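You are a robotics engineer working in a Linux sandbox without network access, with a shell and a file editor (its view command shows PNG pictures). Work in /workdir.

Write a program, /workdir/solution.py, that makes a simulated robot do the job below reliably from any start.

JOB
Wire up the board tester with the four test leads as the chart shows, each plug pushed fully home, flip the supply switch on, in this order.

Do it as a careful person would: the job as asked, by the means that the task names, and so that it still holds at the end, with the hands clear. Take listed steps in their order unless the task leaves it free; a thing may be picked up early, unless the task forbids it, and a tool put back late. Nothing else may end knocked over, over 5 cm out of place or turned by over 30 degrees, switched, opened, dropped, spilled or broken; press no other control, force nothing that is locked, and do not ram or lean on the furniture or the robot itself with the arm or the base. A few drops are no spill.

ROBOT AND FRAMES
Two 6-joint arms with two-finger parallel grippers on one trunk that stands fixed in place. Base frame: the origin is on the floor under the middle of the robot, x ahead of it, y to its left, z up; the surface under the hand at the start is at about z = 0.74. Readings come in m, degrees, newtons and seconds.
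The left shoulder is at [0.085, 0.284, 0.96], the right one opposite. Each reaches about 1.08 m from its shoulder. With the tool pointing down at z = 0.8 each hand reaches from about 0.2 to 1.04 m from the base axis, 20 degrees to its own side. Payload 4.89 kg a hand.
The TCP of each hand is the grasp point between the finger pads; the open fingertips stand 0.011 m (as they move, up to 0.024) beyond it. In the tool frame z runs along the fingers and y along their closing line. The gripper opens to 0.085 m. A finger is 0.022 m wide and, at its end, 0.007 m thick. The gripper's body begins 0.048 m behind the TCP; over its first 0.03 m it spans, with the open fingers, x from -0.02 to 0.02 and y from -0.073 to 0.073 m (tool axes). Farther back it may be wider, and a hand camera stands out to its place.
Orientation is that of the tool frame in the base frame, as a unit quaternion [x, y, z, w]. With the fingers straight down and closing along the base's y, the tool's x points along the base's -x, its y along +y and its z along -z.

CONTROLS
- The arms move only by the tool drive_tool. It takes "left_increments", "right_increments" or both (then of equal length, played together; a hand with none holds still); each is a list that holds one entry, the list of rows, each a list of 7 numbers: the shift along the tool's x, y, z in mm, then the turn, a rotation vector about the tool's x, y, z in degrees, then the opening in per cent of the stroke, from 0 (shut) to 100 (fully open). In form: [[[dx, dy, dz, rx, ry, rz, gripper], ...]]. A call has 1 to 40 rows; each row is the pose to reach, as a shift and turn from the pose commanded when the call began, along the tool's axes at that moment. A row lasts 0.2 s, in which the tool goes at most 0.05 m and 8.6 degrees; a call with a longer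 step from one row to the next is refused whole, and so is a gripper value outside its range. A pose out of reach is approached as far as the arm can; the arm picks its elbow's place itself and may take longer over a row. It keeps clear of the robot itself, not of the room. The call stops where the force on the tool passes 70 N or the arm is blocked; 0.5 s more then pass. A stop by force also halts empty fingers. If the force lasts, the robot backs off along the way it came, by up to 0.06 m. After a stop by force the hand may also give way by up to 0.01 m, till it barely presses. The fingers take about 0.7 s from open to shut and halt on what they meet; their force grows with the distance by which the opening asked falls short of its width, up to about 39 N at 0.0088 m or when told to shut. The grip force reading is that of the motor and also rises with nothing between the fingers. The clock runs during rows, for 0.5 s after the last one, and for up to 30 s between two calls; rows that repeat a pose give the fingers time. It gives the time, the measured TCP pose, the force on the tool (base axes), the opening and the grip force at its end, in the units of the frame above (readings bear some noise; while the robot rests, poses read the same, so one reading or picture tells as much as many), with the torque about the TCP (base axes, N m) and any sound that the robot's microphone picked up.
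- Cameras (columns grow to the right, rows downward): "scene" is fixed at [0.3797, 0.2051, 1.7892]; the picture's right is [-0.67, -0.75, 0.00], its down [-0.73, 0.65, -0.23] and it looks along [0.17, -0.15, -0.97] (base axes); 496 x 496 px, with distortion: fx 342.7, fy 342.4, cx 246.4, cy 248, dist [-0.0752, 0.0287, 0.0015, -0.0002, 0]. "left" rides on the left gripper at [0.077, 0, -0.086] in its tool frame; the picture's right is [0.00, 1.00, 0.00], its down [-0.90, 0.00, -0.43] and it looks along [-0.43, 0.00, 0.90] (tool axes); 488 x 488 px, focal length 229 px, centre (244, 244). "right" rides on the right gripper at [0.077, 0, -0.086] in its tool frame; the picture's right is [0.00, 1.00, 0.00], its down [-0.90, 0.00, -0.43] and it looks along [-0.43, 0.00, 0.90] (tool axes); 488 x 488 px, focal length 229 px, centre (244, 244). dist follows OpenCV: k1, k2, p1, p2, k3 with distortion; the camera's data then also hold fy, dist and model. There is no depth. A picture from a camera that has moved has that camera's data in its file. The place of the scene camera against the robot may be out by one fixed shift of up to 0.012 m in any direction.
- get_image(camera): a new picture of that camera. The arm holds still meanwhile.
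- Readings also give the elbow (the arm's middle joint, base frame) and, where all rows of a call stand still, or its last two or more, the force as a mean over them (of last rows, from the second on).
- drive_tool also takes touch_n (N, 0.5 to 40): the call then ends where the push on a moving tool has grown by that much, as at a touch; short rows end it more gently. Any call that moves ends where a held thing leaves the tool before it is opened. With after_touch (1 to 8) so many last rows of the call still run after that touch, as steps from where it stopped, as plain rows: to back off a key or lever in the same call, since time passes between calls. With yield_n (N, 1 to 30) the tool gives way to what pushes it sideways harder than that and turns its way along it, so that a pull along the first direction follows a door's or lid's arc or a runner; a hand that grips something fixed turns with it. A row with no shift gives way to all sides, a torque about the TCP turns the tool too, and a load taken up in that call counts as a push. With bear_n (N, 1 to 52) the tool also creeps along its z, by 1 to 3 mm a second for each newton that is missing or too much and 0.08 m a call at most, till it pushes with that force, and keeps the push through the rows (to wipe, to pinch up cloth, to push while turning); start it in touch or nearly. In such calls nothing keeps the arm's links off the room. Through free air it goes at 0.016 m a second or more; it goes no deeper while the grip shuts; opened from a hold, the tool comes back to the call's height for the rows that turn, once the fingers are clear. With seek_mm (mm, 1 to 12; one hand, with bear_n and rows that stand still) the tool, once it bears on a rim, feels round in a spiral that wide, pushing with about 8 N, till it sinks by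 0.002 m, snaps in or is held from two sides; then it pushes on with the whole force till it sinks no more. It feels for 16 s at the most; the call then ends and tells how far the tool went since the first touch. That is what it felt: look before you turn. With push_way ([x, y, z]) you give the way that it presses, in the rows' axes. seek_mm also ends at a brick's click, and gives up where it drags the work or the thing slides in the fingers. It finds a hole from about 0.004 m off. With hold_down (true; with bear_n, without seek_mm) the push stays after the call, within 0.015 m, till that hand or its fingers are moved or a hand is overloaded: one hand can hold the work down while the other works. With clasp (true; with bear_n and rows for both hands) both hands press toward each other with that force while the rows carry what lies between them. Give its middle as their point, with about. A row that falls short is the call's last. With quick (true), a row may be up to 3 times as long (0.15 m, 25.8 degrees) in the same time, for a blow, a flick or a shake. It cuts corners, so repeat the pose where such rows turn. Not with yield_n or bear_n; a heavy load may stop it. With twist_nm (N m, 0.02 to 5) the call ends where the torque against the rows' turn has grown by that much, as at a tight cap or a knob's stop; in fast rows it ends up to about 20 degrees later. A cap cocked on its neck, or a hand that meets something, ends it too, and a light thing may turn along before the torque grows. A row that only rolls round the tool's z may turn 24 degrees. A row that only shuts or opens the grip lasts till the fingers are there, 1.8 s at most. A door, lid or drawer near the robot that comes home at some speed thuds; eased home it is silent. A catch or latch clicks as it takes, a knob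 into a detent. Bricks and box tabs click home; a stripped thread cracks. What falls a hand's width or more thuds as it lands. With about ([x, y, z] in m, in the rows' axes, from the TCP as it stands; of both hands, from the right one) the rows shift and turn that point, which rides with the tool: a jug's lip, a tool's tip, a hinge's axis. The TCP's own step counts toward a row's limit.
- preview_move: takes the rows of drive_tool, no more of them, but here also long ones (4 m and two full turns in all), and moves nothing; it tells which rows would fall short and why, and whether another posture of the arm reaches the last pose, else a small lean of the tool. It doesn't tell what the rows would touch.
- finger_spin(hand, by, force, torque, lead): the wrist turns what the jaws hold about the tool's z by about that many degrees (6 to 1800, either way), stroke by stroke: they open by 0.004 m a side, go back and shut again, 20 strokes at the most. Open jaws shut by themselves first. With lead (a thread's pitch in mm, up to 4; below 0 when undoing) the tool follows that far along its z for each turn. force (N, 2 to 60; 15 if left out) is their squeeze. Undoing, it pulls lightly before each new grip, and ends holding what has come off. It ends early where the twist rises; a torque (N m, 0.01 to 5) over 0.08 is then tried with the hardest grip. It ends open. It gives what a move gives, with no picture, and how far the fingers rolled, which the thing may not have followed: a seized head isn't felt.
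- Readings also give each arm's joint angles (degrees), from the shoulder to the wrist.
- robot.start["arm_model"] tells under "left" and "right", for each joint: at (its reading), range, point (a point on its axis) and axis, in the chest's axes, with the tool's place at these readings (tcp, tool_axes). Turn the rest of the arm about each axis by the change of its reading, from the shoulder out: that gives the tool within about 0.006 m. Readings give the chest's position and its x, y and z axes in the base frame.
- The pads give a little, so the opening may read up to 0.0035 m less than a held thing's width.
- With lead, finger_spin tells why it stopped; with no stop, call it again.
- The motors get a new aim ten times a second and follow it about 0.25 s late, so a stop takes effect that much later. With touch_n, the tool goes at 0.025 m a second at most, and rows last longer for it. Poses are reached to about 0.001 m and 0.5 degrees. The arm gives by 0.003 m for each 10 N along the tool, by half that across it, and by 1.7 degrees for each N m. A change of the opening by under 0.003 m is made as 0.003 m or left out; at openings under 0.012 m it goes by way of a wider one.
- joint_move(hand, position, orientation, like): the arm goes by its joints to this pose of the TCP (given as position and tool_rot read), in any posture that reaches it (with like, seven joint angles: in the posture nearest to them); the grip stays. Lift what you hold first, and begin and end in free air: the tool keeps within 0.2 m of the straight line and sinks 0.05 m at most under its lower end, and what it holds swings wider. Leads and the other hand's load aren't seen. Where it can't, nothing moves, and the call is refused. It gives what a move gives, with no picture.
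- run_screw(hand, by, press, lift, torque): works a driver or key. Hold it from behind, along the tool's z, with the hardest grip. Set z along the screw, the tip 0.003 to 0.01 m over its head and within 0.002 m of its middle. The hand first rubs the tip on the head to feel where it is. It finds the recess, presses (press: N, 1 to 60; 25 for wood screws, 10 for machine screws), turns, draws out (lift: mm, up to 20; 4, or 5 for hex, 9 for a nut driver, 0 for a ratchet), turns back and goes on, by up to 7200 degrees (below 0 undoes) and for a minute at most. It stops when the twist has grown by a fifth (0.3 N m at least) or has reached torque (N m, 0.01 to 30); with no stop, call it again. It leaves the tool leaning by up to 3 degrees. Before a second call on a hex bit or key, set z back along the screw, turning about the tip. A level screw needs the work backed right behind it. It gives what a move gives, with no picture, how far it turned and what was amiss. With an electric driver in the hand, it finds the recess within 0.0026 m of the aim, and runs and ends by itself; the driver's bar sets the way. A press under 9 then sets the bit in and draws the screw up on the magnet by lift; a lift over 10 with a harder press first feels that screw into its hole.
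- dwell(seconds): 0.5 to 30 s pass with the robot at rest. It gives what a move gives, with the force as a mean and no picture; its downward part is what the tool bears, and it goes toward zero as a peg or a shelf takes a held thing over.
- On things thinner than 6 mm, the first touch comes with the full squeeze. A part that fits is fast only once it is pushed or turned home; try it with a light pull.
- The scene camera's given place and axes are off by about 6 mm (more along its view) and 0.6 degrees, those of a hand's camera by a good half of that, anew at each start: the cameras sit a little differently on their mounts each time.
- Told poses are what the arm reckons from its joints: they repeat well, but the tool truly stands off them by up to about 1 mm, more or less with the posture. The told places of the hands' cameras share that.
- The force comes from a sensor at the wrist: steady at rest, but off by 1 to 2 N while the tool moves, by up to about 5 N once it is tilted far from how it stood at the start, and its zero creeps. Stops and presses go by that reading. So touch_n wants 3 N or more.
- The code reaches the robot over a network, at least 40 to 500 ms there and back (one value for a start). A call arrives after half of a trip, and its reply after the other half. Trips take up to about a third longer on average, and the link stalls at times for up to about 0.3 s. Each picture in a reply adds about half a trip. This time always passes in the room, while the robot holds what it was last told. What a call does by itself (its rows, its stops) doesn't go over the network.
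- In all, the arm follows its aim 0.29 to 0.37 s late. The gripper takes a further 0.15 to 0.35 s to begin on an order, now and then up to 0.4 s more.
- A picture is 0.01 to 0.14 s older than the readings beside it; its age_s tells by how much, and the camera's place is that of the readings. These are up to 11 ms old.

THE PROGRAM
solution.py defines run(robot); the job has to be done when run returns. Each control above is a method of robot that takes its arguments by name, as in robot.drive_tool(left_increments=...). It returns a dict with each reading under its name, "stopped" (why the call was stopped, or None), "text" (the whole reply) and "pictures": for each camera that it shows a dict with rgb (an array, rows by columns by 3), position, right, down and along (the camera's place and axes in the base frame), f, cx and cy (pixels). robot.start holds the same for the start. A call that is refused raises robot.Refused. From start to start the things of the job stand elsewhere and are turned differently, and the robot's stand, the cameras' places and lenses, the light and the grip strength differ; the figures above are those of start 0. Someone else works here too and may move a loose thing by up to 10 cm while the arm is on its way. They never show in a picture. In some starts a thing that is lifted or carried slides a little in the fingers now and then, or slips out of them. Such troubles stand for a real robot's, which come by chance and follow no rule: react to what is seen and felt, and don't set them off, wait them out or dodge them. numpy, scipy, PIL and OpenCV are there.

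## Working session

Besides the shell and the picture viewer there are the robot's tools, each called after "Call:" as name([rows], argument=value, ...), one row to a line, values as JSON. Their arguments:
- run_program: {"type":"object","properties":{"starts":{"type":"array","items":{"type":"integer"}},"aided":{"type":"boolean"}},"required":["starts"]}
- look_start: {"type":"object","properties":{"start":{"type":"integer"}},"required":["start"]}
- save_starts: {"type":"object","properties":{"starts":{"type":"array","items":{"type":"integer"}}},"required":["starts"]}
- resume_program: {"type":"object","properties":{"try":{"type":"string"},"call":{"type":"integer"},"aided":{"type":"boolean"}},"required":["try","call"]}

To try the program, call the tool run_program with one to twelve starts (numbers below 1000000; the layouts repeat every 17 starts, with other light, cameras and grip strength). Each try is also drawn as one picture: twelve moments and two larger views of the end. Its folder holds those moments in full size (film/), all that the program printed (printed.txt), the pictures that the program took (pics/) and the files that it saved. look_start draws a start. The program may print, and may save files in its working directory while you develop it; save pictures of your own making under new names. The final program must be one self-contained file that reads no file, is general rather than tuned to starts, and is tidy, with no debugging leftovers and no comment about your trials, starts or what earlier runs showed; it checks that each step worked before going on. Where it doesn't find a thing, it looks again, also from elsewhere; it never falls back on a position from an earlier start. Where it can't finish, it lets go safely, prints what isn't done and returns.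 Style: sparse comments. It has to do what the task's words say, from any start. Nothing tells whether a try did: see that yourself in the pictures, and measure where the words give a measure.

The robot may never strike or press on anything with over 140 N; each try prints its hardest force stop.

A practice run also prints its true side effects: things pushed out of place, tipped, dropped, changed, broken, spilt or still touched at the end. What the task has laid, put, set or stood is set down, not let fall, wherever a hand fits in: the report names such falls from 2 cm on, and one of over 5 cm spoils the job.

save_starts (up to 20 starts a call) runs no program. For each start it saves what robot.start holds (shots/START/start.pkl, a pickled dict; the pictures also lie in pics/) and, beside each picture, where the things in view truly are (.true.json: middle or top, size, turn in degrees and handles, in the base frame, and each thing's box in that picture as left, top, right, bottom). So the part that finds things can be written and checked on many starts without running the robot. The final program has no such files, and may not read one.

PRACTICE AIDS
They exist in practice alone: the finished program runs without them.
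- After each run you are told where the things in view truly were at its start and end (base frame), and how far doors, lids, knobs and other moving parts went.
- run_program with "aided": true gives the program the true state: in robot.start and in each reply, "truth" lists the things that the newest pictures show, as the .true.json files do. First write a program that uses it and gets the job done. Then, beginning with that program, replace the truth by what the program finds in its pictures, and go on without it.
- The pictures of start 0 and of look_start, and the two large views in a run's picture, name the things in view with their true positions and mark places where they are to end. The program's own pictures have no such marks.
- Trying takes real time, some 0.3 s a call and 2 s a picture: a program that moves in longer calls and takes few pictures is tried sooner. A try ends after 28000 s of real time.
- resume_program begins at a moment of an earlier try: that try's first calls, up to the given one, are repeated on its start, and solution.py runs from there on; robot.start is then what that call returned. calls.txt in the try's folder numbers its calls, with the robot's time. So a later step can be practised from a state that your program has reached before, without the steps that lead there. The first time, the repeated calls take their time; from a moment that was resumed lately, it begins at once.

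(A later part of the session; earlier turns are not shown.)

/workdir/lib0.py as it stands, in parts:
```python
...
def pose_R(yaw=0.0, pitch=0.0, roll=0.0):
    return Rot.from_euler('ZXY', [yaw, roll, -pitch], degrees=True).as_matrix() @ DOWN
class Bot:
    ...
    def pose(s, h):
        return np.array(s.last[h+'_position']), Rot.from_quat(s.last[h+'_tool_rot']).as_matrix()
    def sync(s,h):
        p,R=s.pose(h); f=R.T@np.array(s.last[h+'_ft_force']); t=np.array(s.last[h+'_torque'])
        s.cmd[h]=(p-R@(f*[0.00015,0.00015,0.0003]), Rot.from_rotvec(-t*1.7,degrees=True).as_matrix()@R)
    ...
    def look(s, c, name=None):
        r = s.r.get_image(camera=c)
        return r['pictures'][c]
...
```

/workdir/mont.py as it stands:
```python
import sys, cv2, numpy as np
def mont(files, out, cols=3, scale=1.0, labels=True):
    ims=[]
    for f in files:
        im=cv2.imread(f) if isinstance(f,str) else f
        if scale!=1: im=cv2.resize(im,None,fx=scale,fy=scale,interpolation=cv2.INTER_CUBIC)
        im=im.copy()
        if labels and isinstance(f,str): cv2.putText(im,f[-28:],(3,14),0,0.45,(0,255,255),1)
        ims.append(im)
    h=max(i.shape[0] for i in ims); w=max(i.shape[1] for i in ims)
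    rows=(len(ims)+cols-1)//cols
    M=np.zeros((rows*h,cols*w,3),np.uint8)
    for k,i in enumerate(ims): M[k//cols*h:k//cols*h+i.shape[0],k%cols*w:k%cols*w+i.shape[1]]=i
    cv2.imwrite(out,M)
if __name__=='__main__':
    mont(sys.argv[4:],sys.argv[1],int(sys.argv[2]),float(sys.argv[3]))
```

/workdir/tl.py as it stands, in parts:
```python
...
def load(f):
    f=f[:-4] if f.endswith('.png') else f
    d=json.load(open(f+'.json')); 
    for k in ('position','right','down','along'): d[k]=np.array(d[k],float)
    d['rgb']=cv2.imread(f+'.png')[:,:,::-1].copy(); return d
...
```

View /workdir/v/a.png

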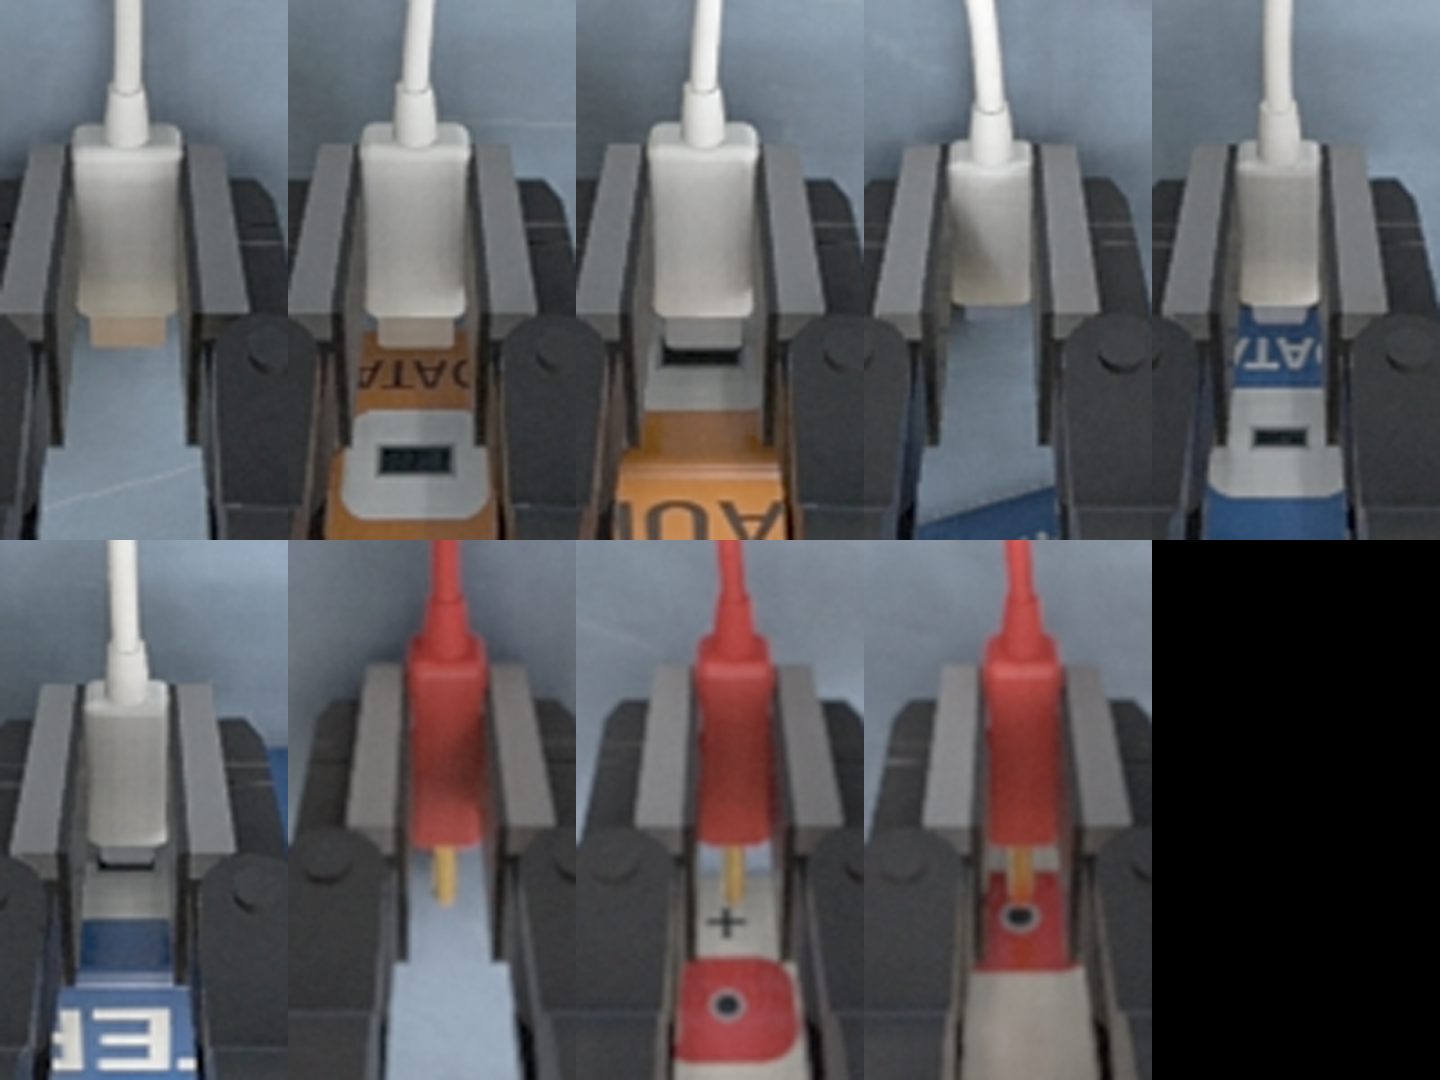

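```bash
cd /workdir
cat lib0.py > solution.py; cat >> solution.py <<'E'
CAM=np.array([0.077,0,-0.086])
def both(b,tg):
    inc={}; n=1
    for h,(p,R) in tg.items():
        p0,R0=b.cmd[h]; d=R0.T@(np.array(p)-p0); rv=Rot.from_matrix(R0.T@R).as_rotvec(degrees=True)
        inc[h]=(d,rv); n=max(n,int(np.ceil(max(np.linalg.norm(d)/0.045,np.linalg.norm(rv)/8))))
    b.last=b.r.drive_tool(**{h+'_increments':[[[*map(float,d*1000*k/n),*map(float,rv*k/n),100.0] for k in range(1,n+1)]] for h,(d,rv) in inc.items()})
    for h,(p,R) in tg.items():
        b.cmd[h]=(np.array(p),R); e=np.linalg.norm(b.pose(h)[0]-p)
        if e>0.002 or b.last['stopped']: print(h,'off',round(e,4),b.last['stopped']); b.sync(h)
    for h in tg: b.look(h)
def cam(c,yaw,pitch):
    R=pose_R(yaw,pitch); return np.array(c)-R@CAM,R
def run(robot):
    b=Bot(robot)
    both(b,{'left':([0.60,0.20,0.98],pose_R(0,25)),'right':([0.60,-0.22,0.98],pose_R(0,25))})
    sw=[t for t in b.last.get('truth',[])+robot.start['truth'] if t['name']=='supply switch'][0]['centre']
    xf=sw[0]-0.07; yl=sw[1]-0.12; yr=sw[1]-0.48
    for dx,dy,z,yaw,pitch in [(-0.17,0,0.90,0,40),(-0.14,-0.07,0.94,25,15),(-0.14,0.07,0.94,-25,15),(-0.11,0,0.96,0,0),(-0.16,0,1.02,0,0)]:
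        both(b,{'left':cam([xf+dx,yl+dy,z],yaw,pitch),'right':cam([xf+dx,yr+dy,z],yaw,pitch)})
    print(b.last['time_s'])
E
```

```text
(no output)
```

Call:
run_program(starts=[1,2,3,6,11,14], aided=true)

```text
start 1: the program ran to its end; ended at 12 s after 18 calls; force stops 0; side effects: none; picture: runs/005_start1/film.png
truly, at the start (base frame, m): black test lead middle [0.649, 0.363, 0.742]; black test plug middle [0.782, 0.395, 0.745], turned -98.0 degrees; black test plug middle [0.768, 0.296, 0.745], turned -98.0 degrees; red test lead middle [0.686, 0.054, 0.744]; red test plug middle [0.771, 0.162, 0.745], turned -58.0 degrees; red test plug middle [0.821, 0.076, 0.745], turned -57.0 degrees; white test lead middle [0.62, -0.062, 0.744]; white test plug middle [0.744, -0.056, 0.744], turned -122.0 degrees; white test plug middle [0.722, -0.156, 0.744], turned -103.0 degrees; yellow test lead middle [0.694, -0.167, 0.742]; yellow test plug middle [0.823, -0.132, 0.745], turned -97.0 degrees; yellow test plug middle [0.812, -0.232, 0.745], turned -99.0 degrees; supply switch middle [0.936, 0.297, 0.817], slid to 0.0 (shut 0.0, open 0.014)
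truly, at the end (base frame, m): black test lead middle [0.649, 0.363, 0.742]; black test plug middle [0.782, 0.395, 0.745], turned -98.0 degrees; black test plug middle [0.768, 0.296, 0.745], turned -98.0 degrees; red test lead middle [0.686, 0.054, 0.744]; red test plug middle [0.771, 0.162, 0.745], turned -58.0 degrees; red test plug middle [0.821, 0.076, 0.745], turned -57.0 degrees; white test lead middle [0.62, -0.062, 0.744]; white test plug middle [0.744, -0.056, 0.744], turned -122.0 degrees; white test plug middle [0.722, -0.156, 0.744], turned -103.0 degrees; yellow test lead middle [0.694, -0.167, 0.742]; yellow test plug middle [0.823, -0.132, 0.745], turned -97.0 degrees; yellow test plug middle [0.812, -0.232, 0.745], turned -99.0 degrees; supply switch middle [0.936, 0.297, 0.817], slid to 0.0 (shut 0.0, open 0.014); wiring chart middle [1.105, 0.045, 0.873], turned -87.0 degrees
truly, parts that move: supply switch slides from 0 (shut) to 14 (open) mm: 0 at the start, 0 to 0 on the way, 0 at the end
11.9

start 2: the program ran to its end; ended at 13 s after 18 calls; force stops 0; side effects: none; picture: runs/005_start2/film.png
truly, at the start (base frame, m): black test lead middle [0.65, 0.33, 0.742]; black test plug middle [0.788, 0.343, 0.745], turned -108.0 degrees; black test plug middle [0.757, 0.248, 0.745], turned -109.0 degrees; red test lead middle [0.699, 0.292, 0.743]; red test plug middle [0.836, 0.285, 0.745], turned -115.0 degrees; red test plug middle [0.794, 0.195, 0.745], turned -115.0 degrees; white test lead middle [0.604, -0.076, 0.742]; white test plug middle [0.67, 0.04, 0.744], turned -51.0 degrees; white test plug middle [0.732, -0.038, 0.744], turned -51.0 degrees; yellow test lead middle [0.628, -0.254, 0.742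]; yellow test plug middle [0.743, -0.186, 0.745], turned -81.0 degrees; yellow test plug middle [0.759, -0.285, 0.745], turned -81.0 degrees; supply switch middle [0.936, 0.297, 0.817], slid to 0.0 (shut 0.0, open 0.014)
truly, at the end (base frame, m): black test lead middle [0.65, 0.33, 0.742]; black test plug middle [0.788, 0.343, 0.745], turned -108.0 degrees; black test plug middle [0.757, 0.248, 0.745], turned -109.0 degrees; red test lead middle [0.699, 0.292, 0.743]; red test plug middle [0.836, 0.285, 0.745], turned -115.0 degrees; red test plug middle [0.794, 0.195, 0.745], turned -115.0 degrees; white test lead middle [0.604, -0.076, 0.742]; white test plug middle [0.67, 0.04, 0.744], turned -51.0 degrees; white test plug middle [0.732, -0.038, 0.744], turned -51.0 degrees; yellow test lead middle [0.628, -0.254, 0.742]; yellow test plug middle [0.743, -0.186, 0.745], turned -81.0 degrees; yellow test plug middle [0.759, -0.285, 0.745], turned -81.0 degrees; supply switch middle [0.936, 0.297, 0.817], slid to 0.0 (shut 0.0, open 0.014); wiring chart middle [1.133, -0.011, 0.873], turned -92.0 degrees
truly, parts that move: supply switch slides from 0 (shut) to 14 (open) mm: 0 at the start, 0 to 0 on the way, 0 at the end
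12.8

start 3: the program ran to its end; ended at 11 s after 18 calls; force stops 0; side effects: none; picture: runs/005_start3/film.png
truly, at the start (base frame, m): black test lead middle [0.491, 0.309, 0.742]; black test plug middle [0.616, 0.364, 0.745], turned -88.0 degrees; black test plug middle [0.62, 0.264, 0.745], turned -88.0 degrees; red test lead middle [0.554, 0.155, 0.742]; red test plug middle [0.689, 0.131, 0.745], turned -122.0 degrees; red test plug middle [0.636, 0.046, 0.745], turned -122.0 degrees; white test lead middle [0.476, -0.148, 0.742]; white test plug middle [0.581, -0.066, 0.744], turned -74.0 degrees; white test plug middle [0.608, -0.162, 0.744], turned -74.0 degrees; yellow test lead middle [0.461, -0.318, 0.742]; yellow test plug middle [0.575, -0.248, 0.745], turned -80.0 degrees; yellow test plug middle [0.592, -0.347, 0.745], turned -80.0 degrees; supply switch middle [0.786, 0.247, 0.817], slid to 0.0 (shut 0.0, open 0.014)
truly, at the end (base frame, m): black test lead middle [0.491, 0.309, 0.742]; black test plug middle [0.616, 0.364, 0.745], turned -88.0 degrees; black test plug middle [0.62, 0.264, 0.745], turned -88.0 degrees; red test lead middle [0.554, 0.155, 0.742]; red test plug middle [0.689, 0.131, 0.745], turned -122.0 degrees; red test plug middle [0.636, 0.046, 0.745], turned -122.0 degrees; white test lead middle [0.476, -0.148, 0.742]; white test plug middle [0.581, -0.066, 0.744], turned -74.0 degrees; white test plug middle [0.608, -0.162, 0.744], turned -74.0 degrees; yellow test lead middle [0.461, -0.318, 0.742]; yellow test plug middle [0.575, -0.248, 0.745], turned -80.0 degrees; yellow test plug middle [0.592, -0.347, 0.745], turned -80.0 degrees; supply switch middle [0.786, 0.247, 0.817],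 slid to 0.0 (shut 0.0, open 0.014); wiring chart middle [0.982, 0.005, 0.873], turned -92.0 degrees
truly, parts that move: supply switch slides from 0 (shut) to 14 (open) mm: 0 at the start, 0 to 0 on the way, 0 at the end
10.5

start 6: the program ran to its end; ended at 17 s after 18 calls; force stops 0; side effects: none; picture: runs/005_start6/film.png
truly, at the start (base frame, m): black test lead middle [0.594, 0.141, 0.743]; black test plug middle [0.706, 0.218, 0.745], turned -77.0 degrees; black test plug middle [0.729, 0.121, 0.745], turned -74.0 degrees; red test lead middle [0.7, 0.079, 0.742]; red test plug middle [0.81, 0.159, 0.745], turned -77.0 degrees; red test plug middle [0.836, 0.062, 0.745], turned -76.0 degrees; white test lead middle [0.634, -0.176, 0.742]; white test plug middle [0.701, -0.06, 0.744], turned -52.0 degrees; white test plug middle [0.762, -0.139, 0.744], turned -52.0 degrees; yellow test lead middle [0.593, -0.316, 0.742]; yellow test plug middle [0.727, -0.301, 0.745], turned -106.0 degrees; yellow test plug middle [0.699, -0.398, 0.745], turned -106.0 degrees; supply switch middle [0.936, 0.197, 0.817], slid to 0.0 (shut 0.0, open 0.014)
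truly, at the end (base frame, m): black test lead middle [0.594, 0.141, 0.743]; black test plug middle [0.706, 0.218, 0.745], turned -77.0 degrees; black test plug middle [0.729, 0.121, 0.745], turned -74.0 degrees; red test lead middle [0.7, 0.079, 0.742]; red test plug middle [0.81, 0.159, 0.745], turned -77.0 degrees; red test plug middle [0.836, 0.062, 0.745], turned -76.0 degrees; white test lead middle [0.634, -0.176, 0.742]; white test plug middle [0.701, -0.06, 0.744], turned -52.0 degrees; white test plug middle [0.762, -0.139, 0.744], turned -52.0 degrees; yellow test lead middle [0.593, -0.316, 0.742]; yellow test plug middle [0.727, -0.301, 0.745], turned -106.0 degrees; yellow test plug middle [0.699, -0.398, 0.745], turned -106.0 degrees; supply switch middle [0.936, 0.197, 0.817], slid to 0.0 (shut 0.0, open 0.014); wiring chart middle [1.103, -0.067, 0.873], turned -90.0 degrees
truly, parts that move: supply switch slides from 0 (shut) to 14 (open) mm: 0 at the start, 0 to 0 on the way, 0 at the end
15.8

start 11: the program ran to its end; ended at 13 s after 18 calls; force stops 0; side effects: none; picture: runs/005_start11/film.png
truly, at the start (base frame, m): black test lead middle [0.573, 0.157, 0.743]; black test plug middle [0.7, 0.216, 0.745], turned -84.0 degrees; black test plug middle [0.699, 0.127, 0.746], turned -81.0 degrees; red test lead middle [0.634, 0.061, 0.742]; red test plug middle [0.771, 0.06, 0.745], turned -112.0 degrees; red test plug middle [0.734, -0.033, 0.745], turned -112.0 degrees; white test lead middle [0.568, -0.187, 0.742]; white test plug middle [0.692, -0.138, 0.744], turned -90.0 degrees; white test plug middle [0.69, -0.238, 0.744], turned -90.0 degrees; yellow test lead middle [0.67, -0.355, 0.742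]; yellow test plug middle [0.802, -0.377, 0.745], turned -121.0 degrees; yellow test plug middle [0.75, -0.462, 0.745], turned -121.0 degrees; supply switch middle [0.886, 0.197, 0.817], slid to 0.0 (shut 0.0, open 0.014)
truly, at the end (base frame, m): black test lead middle [0.573, 0.157, 0.743]; black test plug middle [0.7, 0.216, 0.745], turned -84.0 degrees; black test plug middle [0.699, 0.127, 0.746], turned -81.0 degrees; red test lead middle [0.634, 0.061, 0.742]; red test plug middle [0.771, 0.06, 0.745], turned -112.0 degrees; red test plug middle [0.734, -0.033, 0.745], turned -112.0 degrees; white test lead middle [0.568, -0.187, 0.742]; white test plug middle [0.692, -0.138, 0.744], turned -90.0 degrees; white test plug middle [0.69, -0.238, 0.744], turned -90.0 degrees; yellow test lead middle [0.67, -0.355, 0.742]; yellow test plug middle [0.802, -0.377, 0.745], turned -121.0 degrees; yellow test plug middle [0.75, -0.462, 0.745], turned -121.0 degrees; supply switch middle [0.886, 0.197, 0.817], slid to 0.0 (shut 0.0, open 0.014); wiring chart middle [1.059, -0.07, 0.873], turned -96.0 degrees
truly, parts that move: supply switch slides from 0 (shut) to 14 (open) mm: 0 at the start, 0 to 0 on the way, 0 at the end
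12.6

start 14: the program ran to its end; ended at 18 s after 18 calls; force stops 0; side effects: none; picture: runs/005_start14/film.png
truly, at the start (base frame, m): black test lead middle [0.512, 0.16, 0.742]; black test plug middle [0.609, 0.255, 0.745], turned -67.0 degrees; black test plug middle [0.648, 0.163, 0.745], turned -67.0 degrees; red test lead middle [0.489, -0.004, 0.742]; red test plug middle [0.567, 0.108, 0.745], turned -56.0 degrees; red test plug middle [0.623, 0.025, 0.745], turned -56.0 degrees; white test lead middle [0.547, -0.185, 0.742]; white test plug middle [0.676, -0.151, 0.744], turned -97.0 degrees; white test plug middle [0.663, -0.25, 0.744], turned -97.0 degrees; yellow test lead middle [0.396, -0.318, 0.739]; yellow test plug middle [0.513, -0.253, 0.745], turned -83.0 degrees; yellow test plug middle [0.525, -0.352, 0.745], turned -83.0 degrees; supply switch middle [0.786, 0.197, 0.817], slid to 0.0 (shut 0.0, open 0.014)
truly, at the end (base frame, m): black test lead middle [0.512, 0.16, 0.742]; black test plug middle [0.609, 0.255, 0.745], turned -67.0 degrees; black test plug middle [0.648, 0.163, 0.745], turned -67.0 degrees; red test lead middle [0.489, -0.004, 0.742]; red test plug middle [0.567, 0.108, 0.745], turned -56.0 degrees; red test plug middle [0.623, 0.025, 0.745], turned -56.0 degrees; white test lead middle [0.547, -0.185, 0.742]; white test plug middle [0.676, -0.151, 0.744], turned -97.0 degrees; white test plug middle [0.663, -0.25, 0.744], turned -97.0 degrees; yellow test lead middle [0.396, -0.318, 0.739]; yellow test plug middle [0.513, -0.253, 0.745], turned -83.0 degrees; yellow test plug middle [0.525, -0.352, 0.745], turned -83.0 degrees; supply switch middle [0.786, 0.197, 0.817], slid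 to 0.0 (shut 0.0, open 0.014); wiring chart middle [0.953, -0.11, 0.873], turned -82.0 degrees
truly, parts that move: supply switch slides from 0 (shut) to 14 (open) mm: 0 at the start, 0 to 0 on the way, 0 at the end
17.0
```

```bash
cd /workdir; for d in runs/*; do echo $d $(stat -c %y $d/solution.py | cut -c12-19) $(stat -c %y $d/printed.txt | cut -c12-19); done
```

```text
runs/002_start0 08:47:08 08:48:37
runs/003_start0 08:51:35 08:58:54
runs/004_start0 09:00:13 09:22:57
runs/005_start1 09:26:47 09:27:26
runs/005_start11 09:26:48 09:27:30
runs/005_start14 09:27:17 09:28:07
runs/005_start2 09:27:16 09:27:57
runs/005_start3 09:26:48 09:27:25
runs/005_start6 09:26:48 09:27:41
```

```bash
cd /workdir; python3 mont.py v/a.png 4 0.8 $(ls runs/005_start6/pics/*png | grep -v /000_ )
```

```text
(no output)
```

View /workdir/v/a.png

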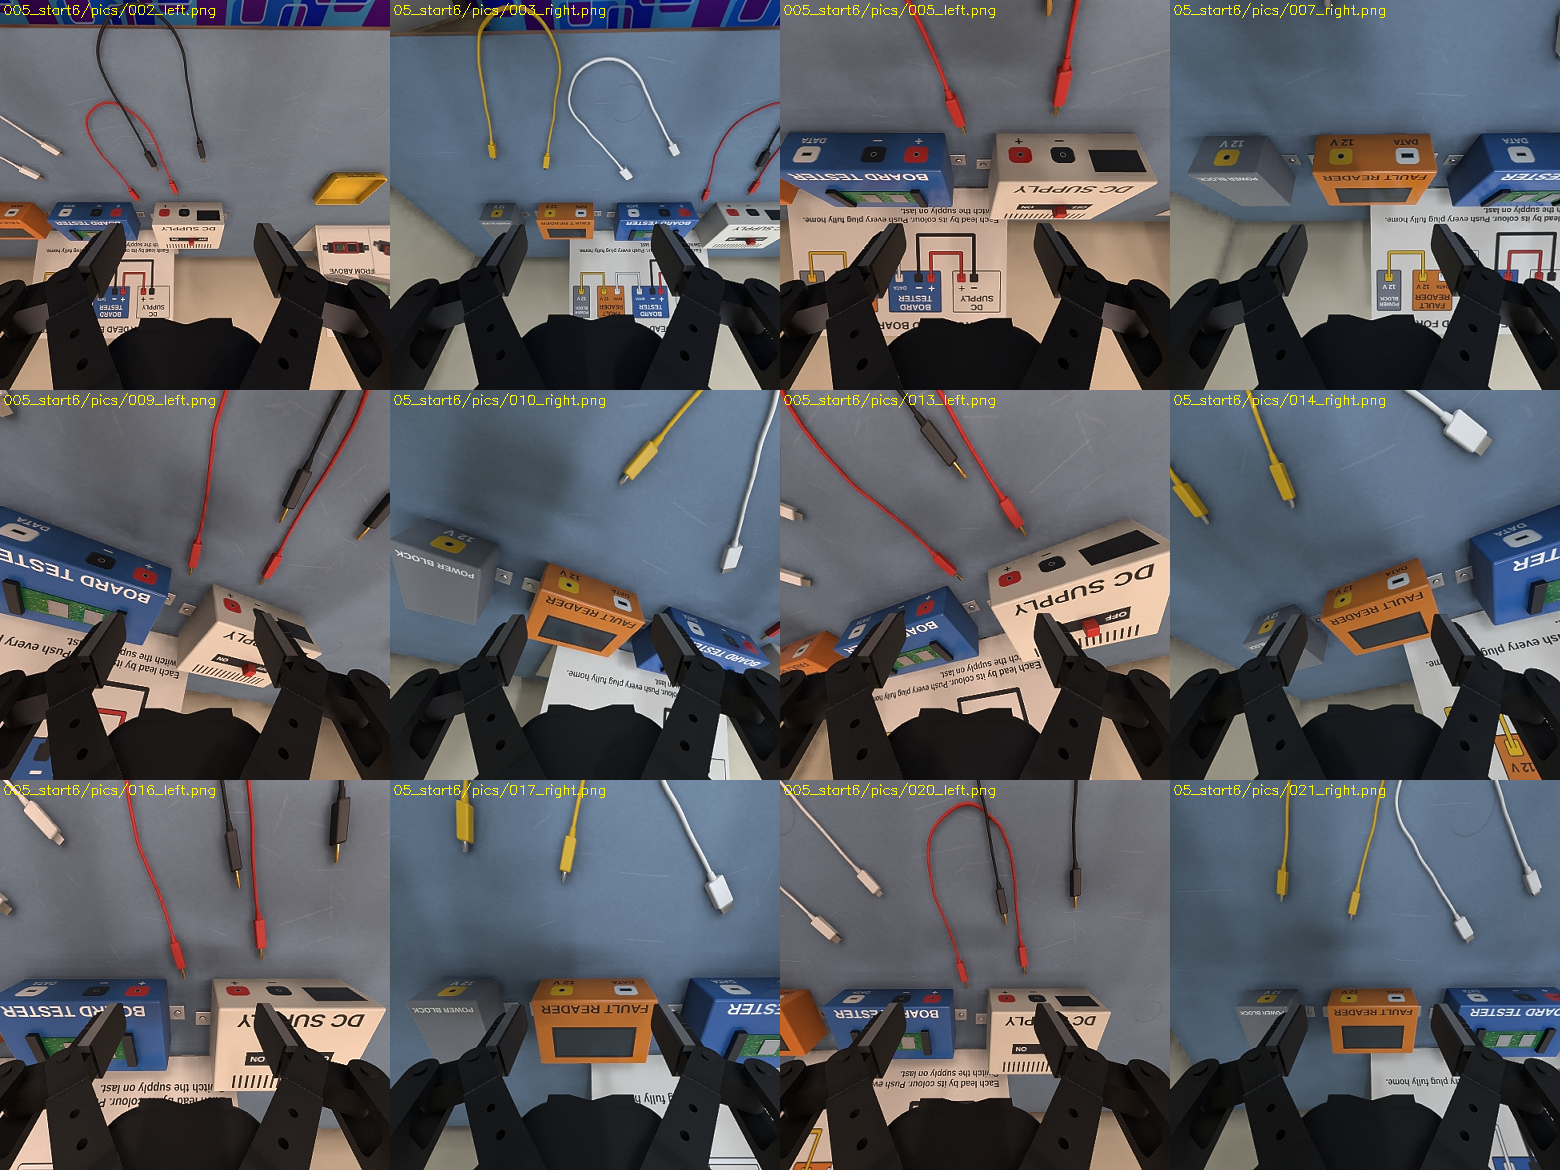

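```bash
mkdir -p /workdir/src; cd /workdir; cat > src/p1_base.py <<'E'
"""Wires up the board tester with its four leads, then switches the supply on."""
from collections import namedtuple

import cv2
import numpy as np
from scipy.optimize import least_squares
from scipy.spatial.transform import Rotation as Rot

MM = 0.001
UP = np.array([0.0, 0.0, 1.0])
HANDS = ("left", "right")
TOOL_DOWN = np.diag([-1.0, 1.0, -1.0])
ROUGH_TABLE_Z = 0.74
SOCKET_HEIGHT = 0.034

# Plug frame: origin in the middle of the body, x toward the pin, z up. Sizes in m.
Shape = namedtuple("Shape", "colour length width height pin pin_width pin_height")
SHAPES = {
    "red": Shape("red", 0.034, 0.011, 0.011, 0.016, 0.004, 0.004),
    "black": Shape("black", 0.034, 0.011, 0.011, 0.016, 0.004, 0.004),
    "yellow": Shape("yellow", 0.030, 0.011, 0.011, 0.010, 0.005, 0.005),
    "usb_a": Shape("white", 0.032, 0.016, 0.009, 0.009, 0.012, 0.0045),
    "usb_c": Shape("white", 0.027, 0.0128, 0.008, 0.007, 0.0083, 0.0026),
}
SLEEVE_LENGTH = 0.008

# The chart, from left to right: socket -> (device, plug that belongs in it).
SOCKETS = {
    "supply -": ("supply", "black"),
    "supply +": ("supply", "red"),
    "tester +": ("tester", "red"),
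    "tester -": ("tester", "black"),
    "tester data": ("tester", "usb_c"),
    "reader data": ("reader", "usb_a"),
    "reader 12 V": ("reader", "yellow"),
    "block 12 V": ("block", "yellow"),
}


def unit(v):
    return v / np.linalg.norm(v, axis=-1, keepdims=True)


def turn(vector_deg):
    return Rot.from_rotvec(np.asarray(vector_deg, float), degrees=True).as_matrix()


def heading(yaw, pitch=0.0, roll=0.0):
    """Axes of something whose x points along yaw and is raised by pitch (degrees)."""
    return Rot.from_euler("ZYX", [yaw, -pitch, roll], degrees=True).as_matrix()


def angles(axes):
    yaw, dip, roll = Rot.from_matrix(axes).as_euler("ZYX", degrees=True)
    return yaw, -dip, roll


def wrap(degrees):
    return (degrees + 180.0) % 360.0 - 180.0


def corners(xs, ys, zs):
    return np.array([[x, y, z] for x in xs for y in ys for z in zs])


def finger_reach(opening):
    """How far the fingertips stand beyond the TCP."""
    return float(np.interp(opening, [0, 0.012, 0.03, 0.05, 0.07, 0.085],
                           [0.0244, 0.0243, 0.0235, 0.021, 0.0163, 0.011]))


def peak_offset(before, at, after):
    bend = before - 2 * at + after
    return float(np.clip(0.5 * (before - after) / bend, -1, 1)) if bend < 0 else 0.0


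class View:
    """A hand camera's picture with its pose; mount corrects the told pose (mm, degrees)."""

    def __init__(self, picture, hand, tcp, tool, opening, mount):
        self.rgb = np.asarray(picture["rgb"], np.float32)
        self.hand, self.tcp, self.tool, self.opening = hand, tcp, tool, opening
        self.told_position = np.array(picture["position"], float)
        axes = np.array([picture[k] for k in ("right", "down", "along")], float).T
        self.told_axes = Rot.from_matrix(axes).as_matrix()
        self.focal = np.array([picture["f"], picture.get("fy", picture["f"])], float)
        self.centre = np.array([picture["cx"], picture["cy"]], float) - 0.5
        self.dist = np.array(picture.get("dist", np.zeros(5)), float)
        self.set_mount(mount)
        self.logs = np.log(self.rgb + 12.0)
        self.logs -= self.table_colour()

    def set_mount(self, mount):
        self.position = self.told_position + self.told_axes @ mount[:3] * MM
        self.axes = self.told_axes @ turn(mount[3:])

    def table_colour(self):
        """The commonest colour of the picture's upper part, which shows the table."""
        logs = self.logs[:self.logs.shape[0] * 2 // 5:3, ::3].reshape(-1, 3)
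        mode = np.median(logs, axis=0)
        for width in (0.15, 0.08, 0.08):
            tint = logs - mode
            tint -= 0.8 * tint.mean(axis=1, keepdims=True)
            weight = np.exp(-(tint ** 2).sum(axis=1) / (2 * width ** 2)) + 1e-9
            mode = weight @ logs / weight.sum()
        return mode.astype(np.float32)

    def project(self, points):
        local = (np.asarray(points) - self.position) @ self.axes
        flat = local[..., :2] / np.maximum(local[..., 2:], 1e-3)
        if self.dist.any():
            k1, k2, p1, p2, k3 = self.dist
            x, y = np.moveaxis(np.clip(flat, -1.8, 1.8), -1, 0)
            r2 = x * x + y * y
            gain = 1 + r2 * (k1 + r2 * (k2 + r2 * k3))
            flat = np.stack([x * gain + 2 * p1 * x * y + p2 * (r2 + 2 * x * x),
                             y * gain + 2 * p2 * x * y + p1 * (r2 + 2 * y * y)], -1)
        return flat * self.focal + self.centre

    def pixel_size(self, point):
        return float((np.asarray(point) - self.position) @ self.axes[:, 2]) / self.focal[0]

    @staticmethod
    def read(image, pixels, outside=0.0):
        """Samples an image on a two-dimensional array of pixel places."""
        pixels = np.clip(pixels, -1000, 3000).astype(np.float32)
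        return cv2.remap(image, pixels[..., 0], pixels[..., 1], cv2.INTER_LINEAR,
                         borderMode=cv2.BORDER_CONSTANT, borderValue=(outside,) * 3)

    def clear(self, margin=4):
        """1 where the hand's own gripper does not hide the room."""
        half, tip = self.opening / 2, finger_reach(self.opening)
        mask = np.ones(self.rgb.shape[:2], np.uint8)
        parts = [corners((-0.034, 0.034), (-0.04, 0.04), (-0.075, -0.066)),
                 corners((-0.02, 0.02), (-0.02, 0.02), (-0.075, -0.054))]
        for side in (-1, 1):
            pad = corners((-0.011, 0.011), (side * half, side * (half + 0.008)), (tip - 0.038, tip))
            knuckle = corners((-0.0135, 0.0135), (side * (half + 0.003), side * (half + 0.024)),
                              (tip - 0.052, tip - 0.03))
            root = corners((-0.02, 0.02), (side * 0.008, side * 0.062), (-0.072, -0.068))
            parts += [pad, np.vstack([knuckle, root])]
        for part in parts:
            pixels = np.clip(self.project(self.tcp + part @ self.tool.T), -3000, 3000)
            cv2.fillConvexPoly(mask, cv2.convexHull(np.round(pixels).astype(np.int32)), 0)
        if margin:
            mask = cv2.erode(mask, np.ones((2 * margin + 1,) * 2, np.uint8))
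        return mask.astype(np.float32)


def plane_grid(origin, across, down, columns, rows, step):
    s = (np.arange(columns) - (columns - 1) / 2) * step
    t = (np.arange(rows) - (rows - 1) / 2) * step
    return origin + s[None, :, None] * across + t[:, None, None] * down


def tints(logs):
    """Brightness, red against green and blue against green, all relative to the table."""
    red, green, blue = np.moveaxis(logs, -1, 0)
    return np.stack([(red + green + blue) / 3, red - green, blue - green], -1)
E
cat > src/p2_sockets.py <<'E'


# ---------------------------------------------------------------- sockets

PLATE = (0.013, 0.011, 0.0055)
HOLES = {"red": (0.0024, 0.0024), "black": (0.0024, 0.0024), "yellow": (0.0031, 0.0031),
         "usb_a": (0.0068, 0.003), "usb_c": (0.005, 0.002)}


def rounded_box(s, t, half_width, half_height, radius):
    ds, dt = np.abs(s) - half_width + radius, np.abs(t) - half_height + radius
    return np.hypot(np.maximum(ds, 0), np.maximum(dt, 0)) + np.minimum(np.maximum(ds, dt), 0) - radius


def fit_plate(view, guess, yaw, kind, search=0.006, window=(0.018, 0.0135), clear=None):
    """Finds a socket's middle near guess, in the plane of its face. Returns point and quality."""
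    step = 0.4 * MM
    across = -heading(yaw)[:, 1]
    nx, ny, extra = int(window[0] / step), int(window[1] / step), int(search / step) + 1
    pixels = view.project(plane_grid(guess, across, -UP, 2 * (nx + extra) + 1, 2 * (ny + extra) + 1, step))
    patch = view.read(view.rgb, pixels)
    scale = np.array([np.linalg.norm(view.project(guess + step * d) - view.project(guess)) for d in (across, UP)])
    if scale.min() < 0.07:
        return guess, 0.0
    pad = 12
    s, t = np.meshgrid(np.arange(-nx - pad, nx + pad + 1) * step, np.arange(-ny - pad, ny + pad + 1) * step)
    hole_width, hole_height = HOLES[kind]
    radius = hole_width if hole_width == hole_height else 0.3 * MM
    hole = rounded_box(s, t, hole_width, hole_height, radius)
    shapes = [hole, hole - 1.1 * MM]
    if window[1] > PLATE[1]:
        shapes.append(rounded_box(s, t, *PLATE))
    layers = [cv2.GaussianBlur(np.clip(0.5 - d / step, 0, 1), (0, 0), 0.8 / scale[0], sigmaY=0.8 / scale[1])
              for d in shapes]
    layers = [layer[pad:-pad, pad:-pad] for layer in [np.ones_like(s), s, t] + layers]
    basis = np.linalg.qr(np.stack([layer.ravel() for layer in layers], 1))[0]
    basis = basis.T.reshape(-1, 2 * ny + 1, 2 * nx + 1).astype(np.float32)
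    patch -= patch.mean(axis=(0, 1))
    power = [sum(cv2.matchTemplate(patch[..., c], b, cv2.TM_CCORR) ** 2 for c in range(3)) for b in basis]
    box = np.ones_like(basis[0])
    total = cv2.matchTemplate((patch ** 2).sum(axis=2), box, cv2.TM_CCORR)
    quality = sum(power[3:]) / (np.maximum(total - sum(power[:3]), 0) + 6.0 * box.size)
    seen = view.read(view.clear() if clear is None else clear, pixels)
    quality[cv2.matchTemplate(seen, box / box.size, cv2.TM_CCORR) < 0.995] = 0
    row, column = np.unravel_index(np.argmax(quality), quality.shape)
    if not (0 < row < 2 * extra and 0 < column < 2 * extra) or quality[row - 1:row + 2, column - 1:column + 2].min() <= 0:
        return guess, 0.0
    ds = column - extra + peak_offset(*quality[row, column - 1:column + 2])
    dt = row - extra + peak_offset(*quality[row - 1:row + 2, column])
    return guess + step * (ds * across - dt * UP), float(quality[row, column])
E
cat > dev.py <<'E'
import glob, json, os, pickle
import numpy as np
for f in sorted(glob.glob('/workdir/src/p*.py')): exec(compile(open(f).read(), f, 'exec'))
from mont import mont
CAMR=np.array([[0,1,0],[-0.9026,0,-0.4305],[-0.4305,0,0.9026]]).T
def loadv(f,opening=0.085,mount=np.zeros(6)):
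    f=f[:-4]; d=json.load(open(f+'.json')); d['rgb']=cv2.imread(f+'.png')[:,:,::-1].copy()
    A=np.array([d[k] for k in ('right','down','along')]).T; tool=Rot.from_matrix(A@CAMR.T).as_matrix()
    tcp=np.array(d['position'])-tool@[0.0767,0,-0.0856]
    v=View(d,f.split('_')[-1],tcp,tool,opening,mount); v.name=f; return v
def truth(s):
    T={}
    for c in ['scene','left','right']:
        for t in json.load(open(f'/workdir/shots/{s%17}/pics/000_{c}.true.json'))['things']: T[(t['name'],tuple(t['centre']))]=t
    return list(T.values())
OFF=dict(zip(SOCKETS,[-0.017,-0.065,-0.181,-0.229,-0.3045,-0.434,-0.510,-0.640]))
def true_sockets(s):
    sw=[t for t in truth(s) if 'switch' in t['name']][0]['centre']
    return {k:np.array([sw[0]-0.07,sw[1]+o,0.774]) for k,o in OFF.items()}
def u8(v): return np.clip(v.rgb,0,255).astype(np.uint8)[:,:,::-1].copy()
E
python3 - <<'E'
from dev import *
import time
col={k:[] for k in SOCKETS}
for s in [1,2,3,6,11,14]:
    S=true_sockets(s)
    for f in sorted(glob.glob(f'runs/005_start{s}/pics/*t.png'))[2:]:
        v=loadv(f); out=[]; t0=time.time()
        for k,X in S.items():
            P,q=fit_plate(v,X,0,SOCKETS[k][1],0.012 if 'block' not in k else 0.02)
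            if q>0: out.append(f'{k[:1]}{k[-2:]} {q:.2f} {(P-X)[1]*1000:.0f},{(P-X)[2]*1000:.0f}')
            if q>0.8:
                g=lambda pts: tints(v.read(v.logs,v.project(P+np.array([[[0,a,b] for a,b in pts]])*MM))[0].mean(0))
                col[k].append(np.r_[g([(9,0),(-9,0),(8,6),(-8,6),(8,-6),(-8,-6),(0,7),(0,-7)]),g([(17,0),(-17,0),(17,8),(-17,8),(17,-8),(-17,-8)])])
        if s in(6,): print(f[-14:],' | '.join(out),round(time.time()-t0,2))
for k,c in col.items(): print(k,len(c),np.median(c,0).round(2),np.std(c,0).round(2))
ims=[]
for f,o in [('runs/005_start6/pics/005_left.png',0.085),('runs/003_start0/pics/009_left.png',0.0296),('runs/003_start0/pics/027_left.png',0.011)]:
    v=loadv(f,o,np.array([-2.31,0.62,2.41,-0.12,-0.08,0.22]) if '003_' in f else np.zeros(6)); im=u8(v); c,_=cv2.findContours((v.clear(0)<0.5).astype(np.uint8),cv2.RETR_LIST,cv2.CHAIN_APPROX_NONE); cv2.drawContours(im,c,-1,(0,255,0),1); ims.append(im)
mont(ims,'v/a.png',3)
E
```

```text
s/002_left.png s - 0.94 -5,0 | s + 0.94 -5,0 | t + 0.97 -7,-0 | t - 0.95 -7,-0 | tta 0.96 -7,-0 | rta 0.97 -8,-1 0.16
/003_right.png s - 0.96 8,-1 | s + 0.95 7,-1 | t + 0.95 5,-1 | t - 0.95 5,-1 | tta 0.92 5,-0 | rta 0.95 6,1 | r V 0.93 7,1 | b V 0.94 7,1 0.16
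s/005_left.png s - 0.95 -4,-2 | s + 0.94 -4,-2 | t + 0.97 -5,-2 | t - 0.94 -6,-2 | tta 0.95 -7,-3 0.15
/007_right.png tta 0.97 1,-1 | rta 0.97 2,0 | r V 0.94 3,1 | b V 0.94 5,2 0.15
s/009_left.png s + 0.94 -4,-0 | t + 0.97 -5,-1 | t - 0.93 -5,-1 | tta 0.18 1,-8 0.15
/010_right.png t + 0.80 10,-4 | tta 0.94 6,-4 | rta 0.96 4,-3 | r V 0.94 4,-2 | b V 0.94 3,-1 0.16
s/013_left.png s - 0.95 -3,-4 | s + 0.94 -4,-4 | t + 0.95 -7,-4 | tta 0.94 -11,-5 0.15
/014_right.png tta 0.96 0,0 | rta 0.96 3,1 | r V 0.93 5,2 0.15
s/016_left.png s - 0.96 -3,-3 | s + 0.95 -3,-3 | t + 0.95 -6,-3 | t - 0.93 -7,-4 | tta 0.94 -9,-4 0.16
/017_right.png tta 0.94 4,-2 | rta 0.96 3,-2 | r V 0.92 4,-1 | b V 0.91 5,0 0.15
s/020_left.png s + 0.94 -4,-2 | t + 0.96 -6,-2 | tta 0.95 -7,-2 0.15
/021_right.png t - 0.93 4,-2 | tta 0.95 4,-2 | rta 0.95 4,-1 | r V 0.91 5,-0 | b V 0.92 5,1 0.15
supply - 26 [-1.17  0.02 -0.01  0.12  0.13 -0.16] [0.13 0.11 0.02 0.13 0.01 0.01]
supply + 39 [-0.64  1.14 -0.1   0.1   0.14 -0.16] [0.11 0.09 0.02 0.13 0.01 0.01]
tester + 46 [-0.57  1.16 -0.06 -0.52 -0.33  0.34] [0.13 0.13 0.05 0.12 0.12 0.02]
tester - 36 [-1.13 -0.02  0.05 -0.58 -0.34  0.33] [0.14 0.03 0.04 0.11 0.05 0.02]
tester data 65 [ 0.28  0.11 -0.1  -0.53 -0.3   0.31] [0.08 0.01 0.01 0.07 0.05 0.03]
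reader data 43 [ 0.24  0.13 -0.11 -0.38  0.61 -0.68] [0.14 0.01 0.01 0.11 0.05 0.12]
reader 12 V 38 [-0.34  0.35 -1.28 -0.46  0.63 -0.75] [0.08 0.01 0.11 0.08 0.01 0.06]
block 12 V 30 [-0.39  0.34 -1.04 -0.49  0.08 -0.06] [0.09 0.01 0.17 0.1  0.01 0.01]
```

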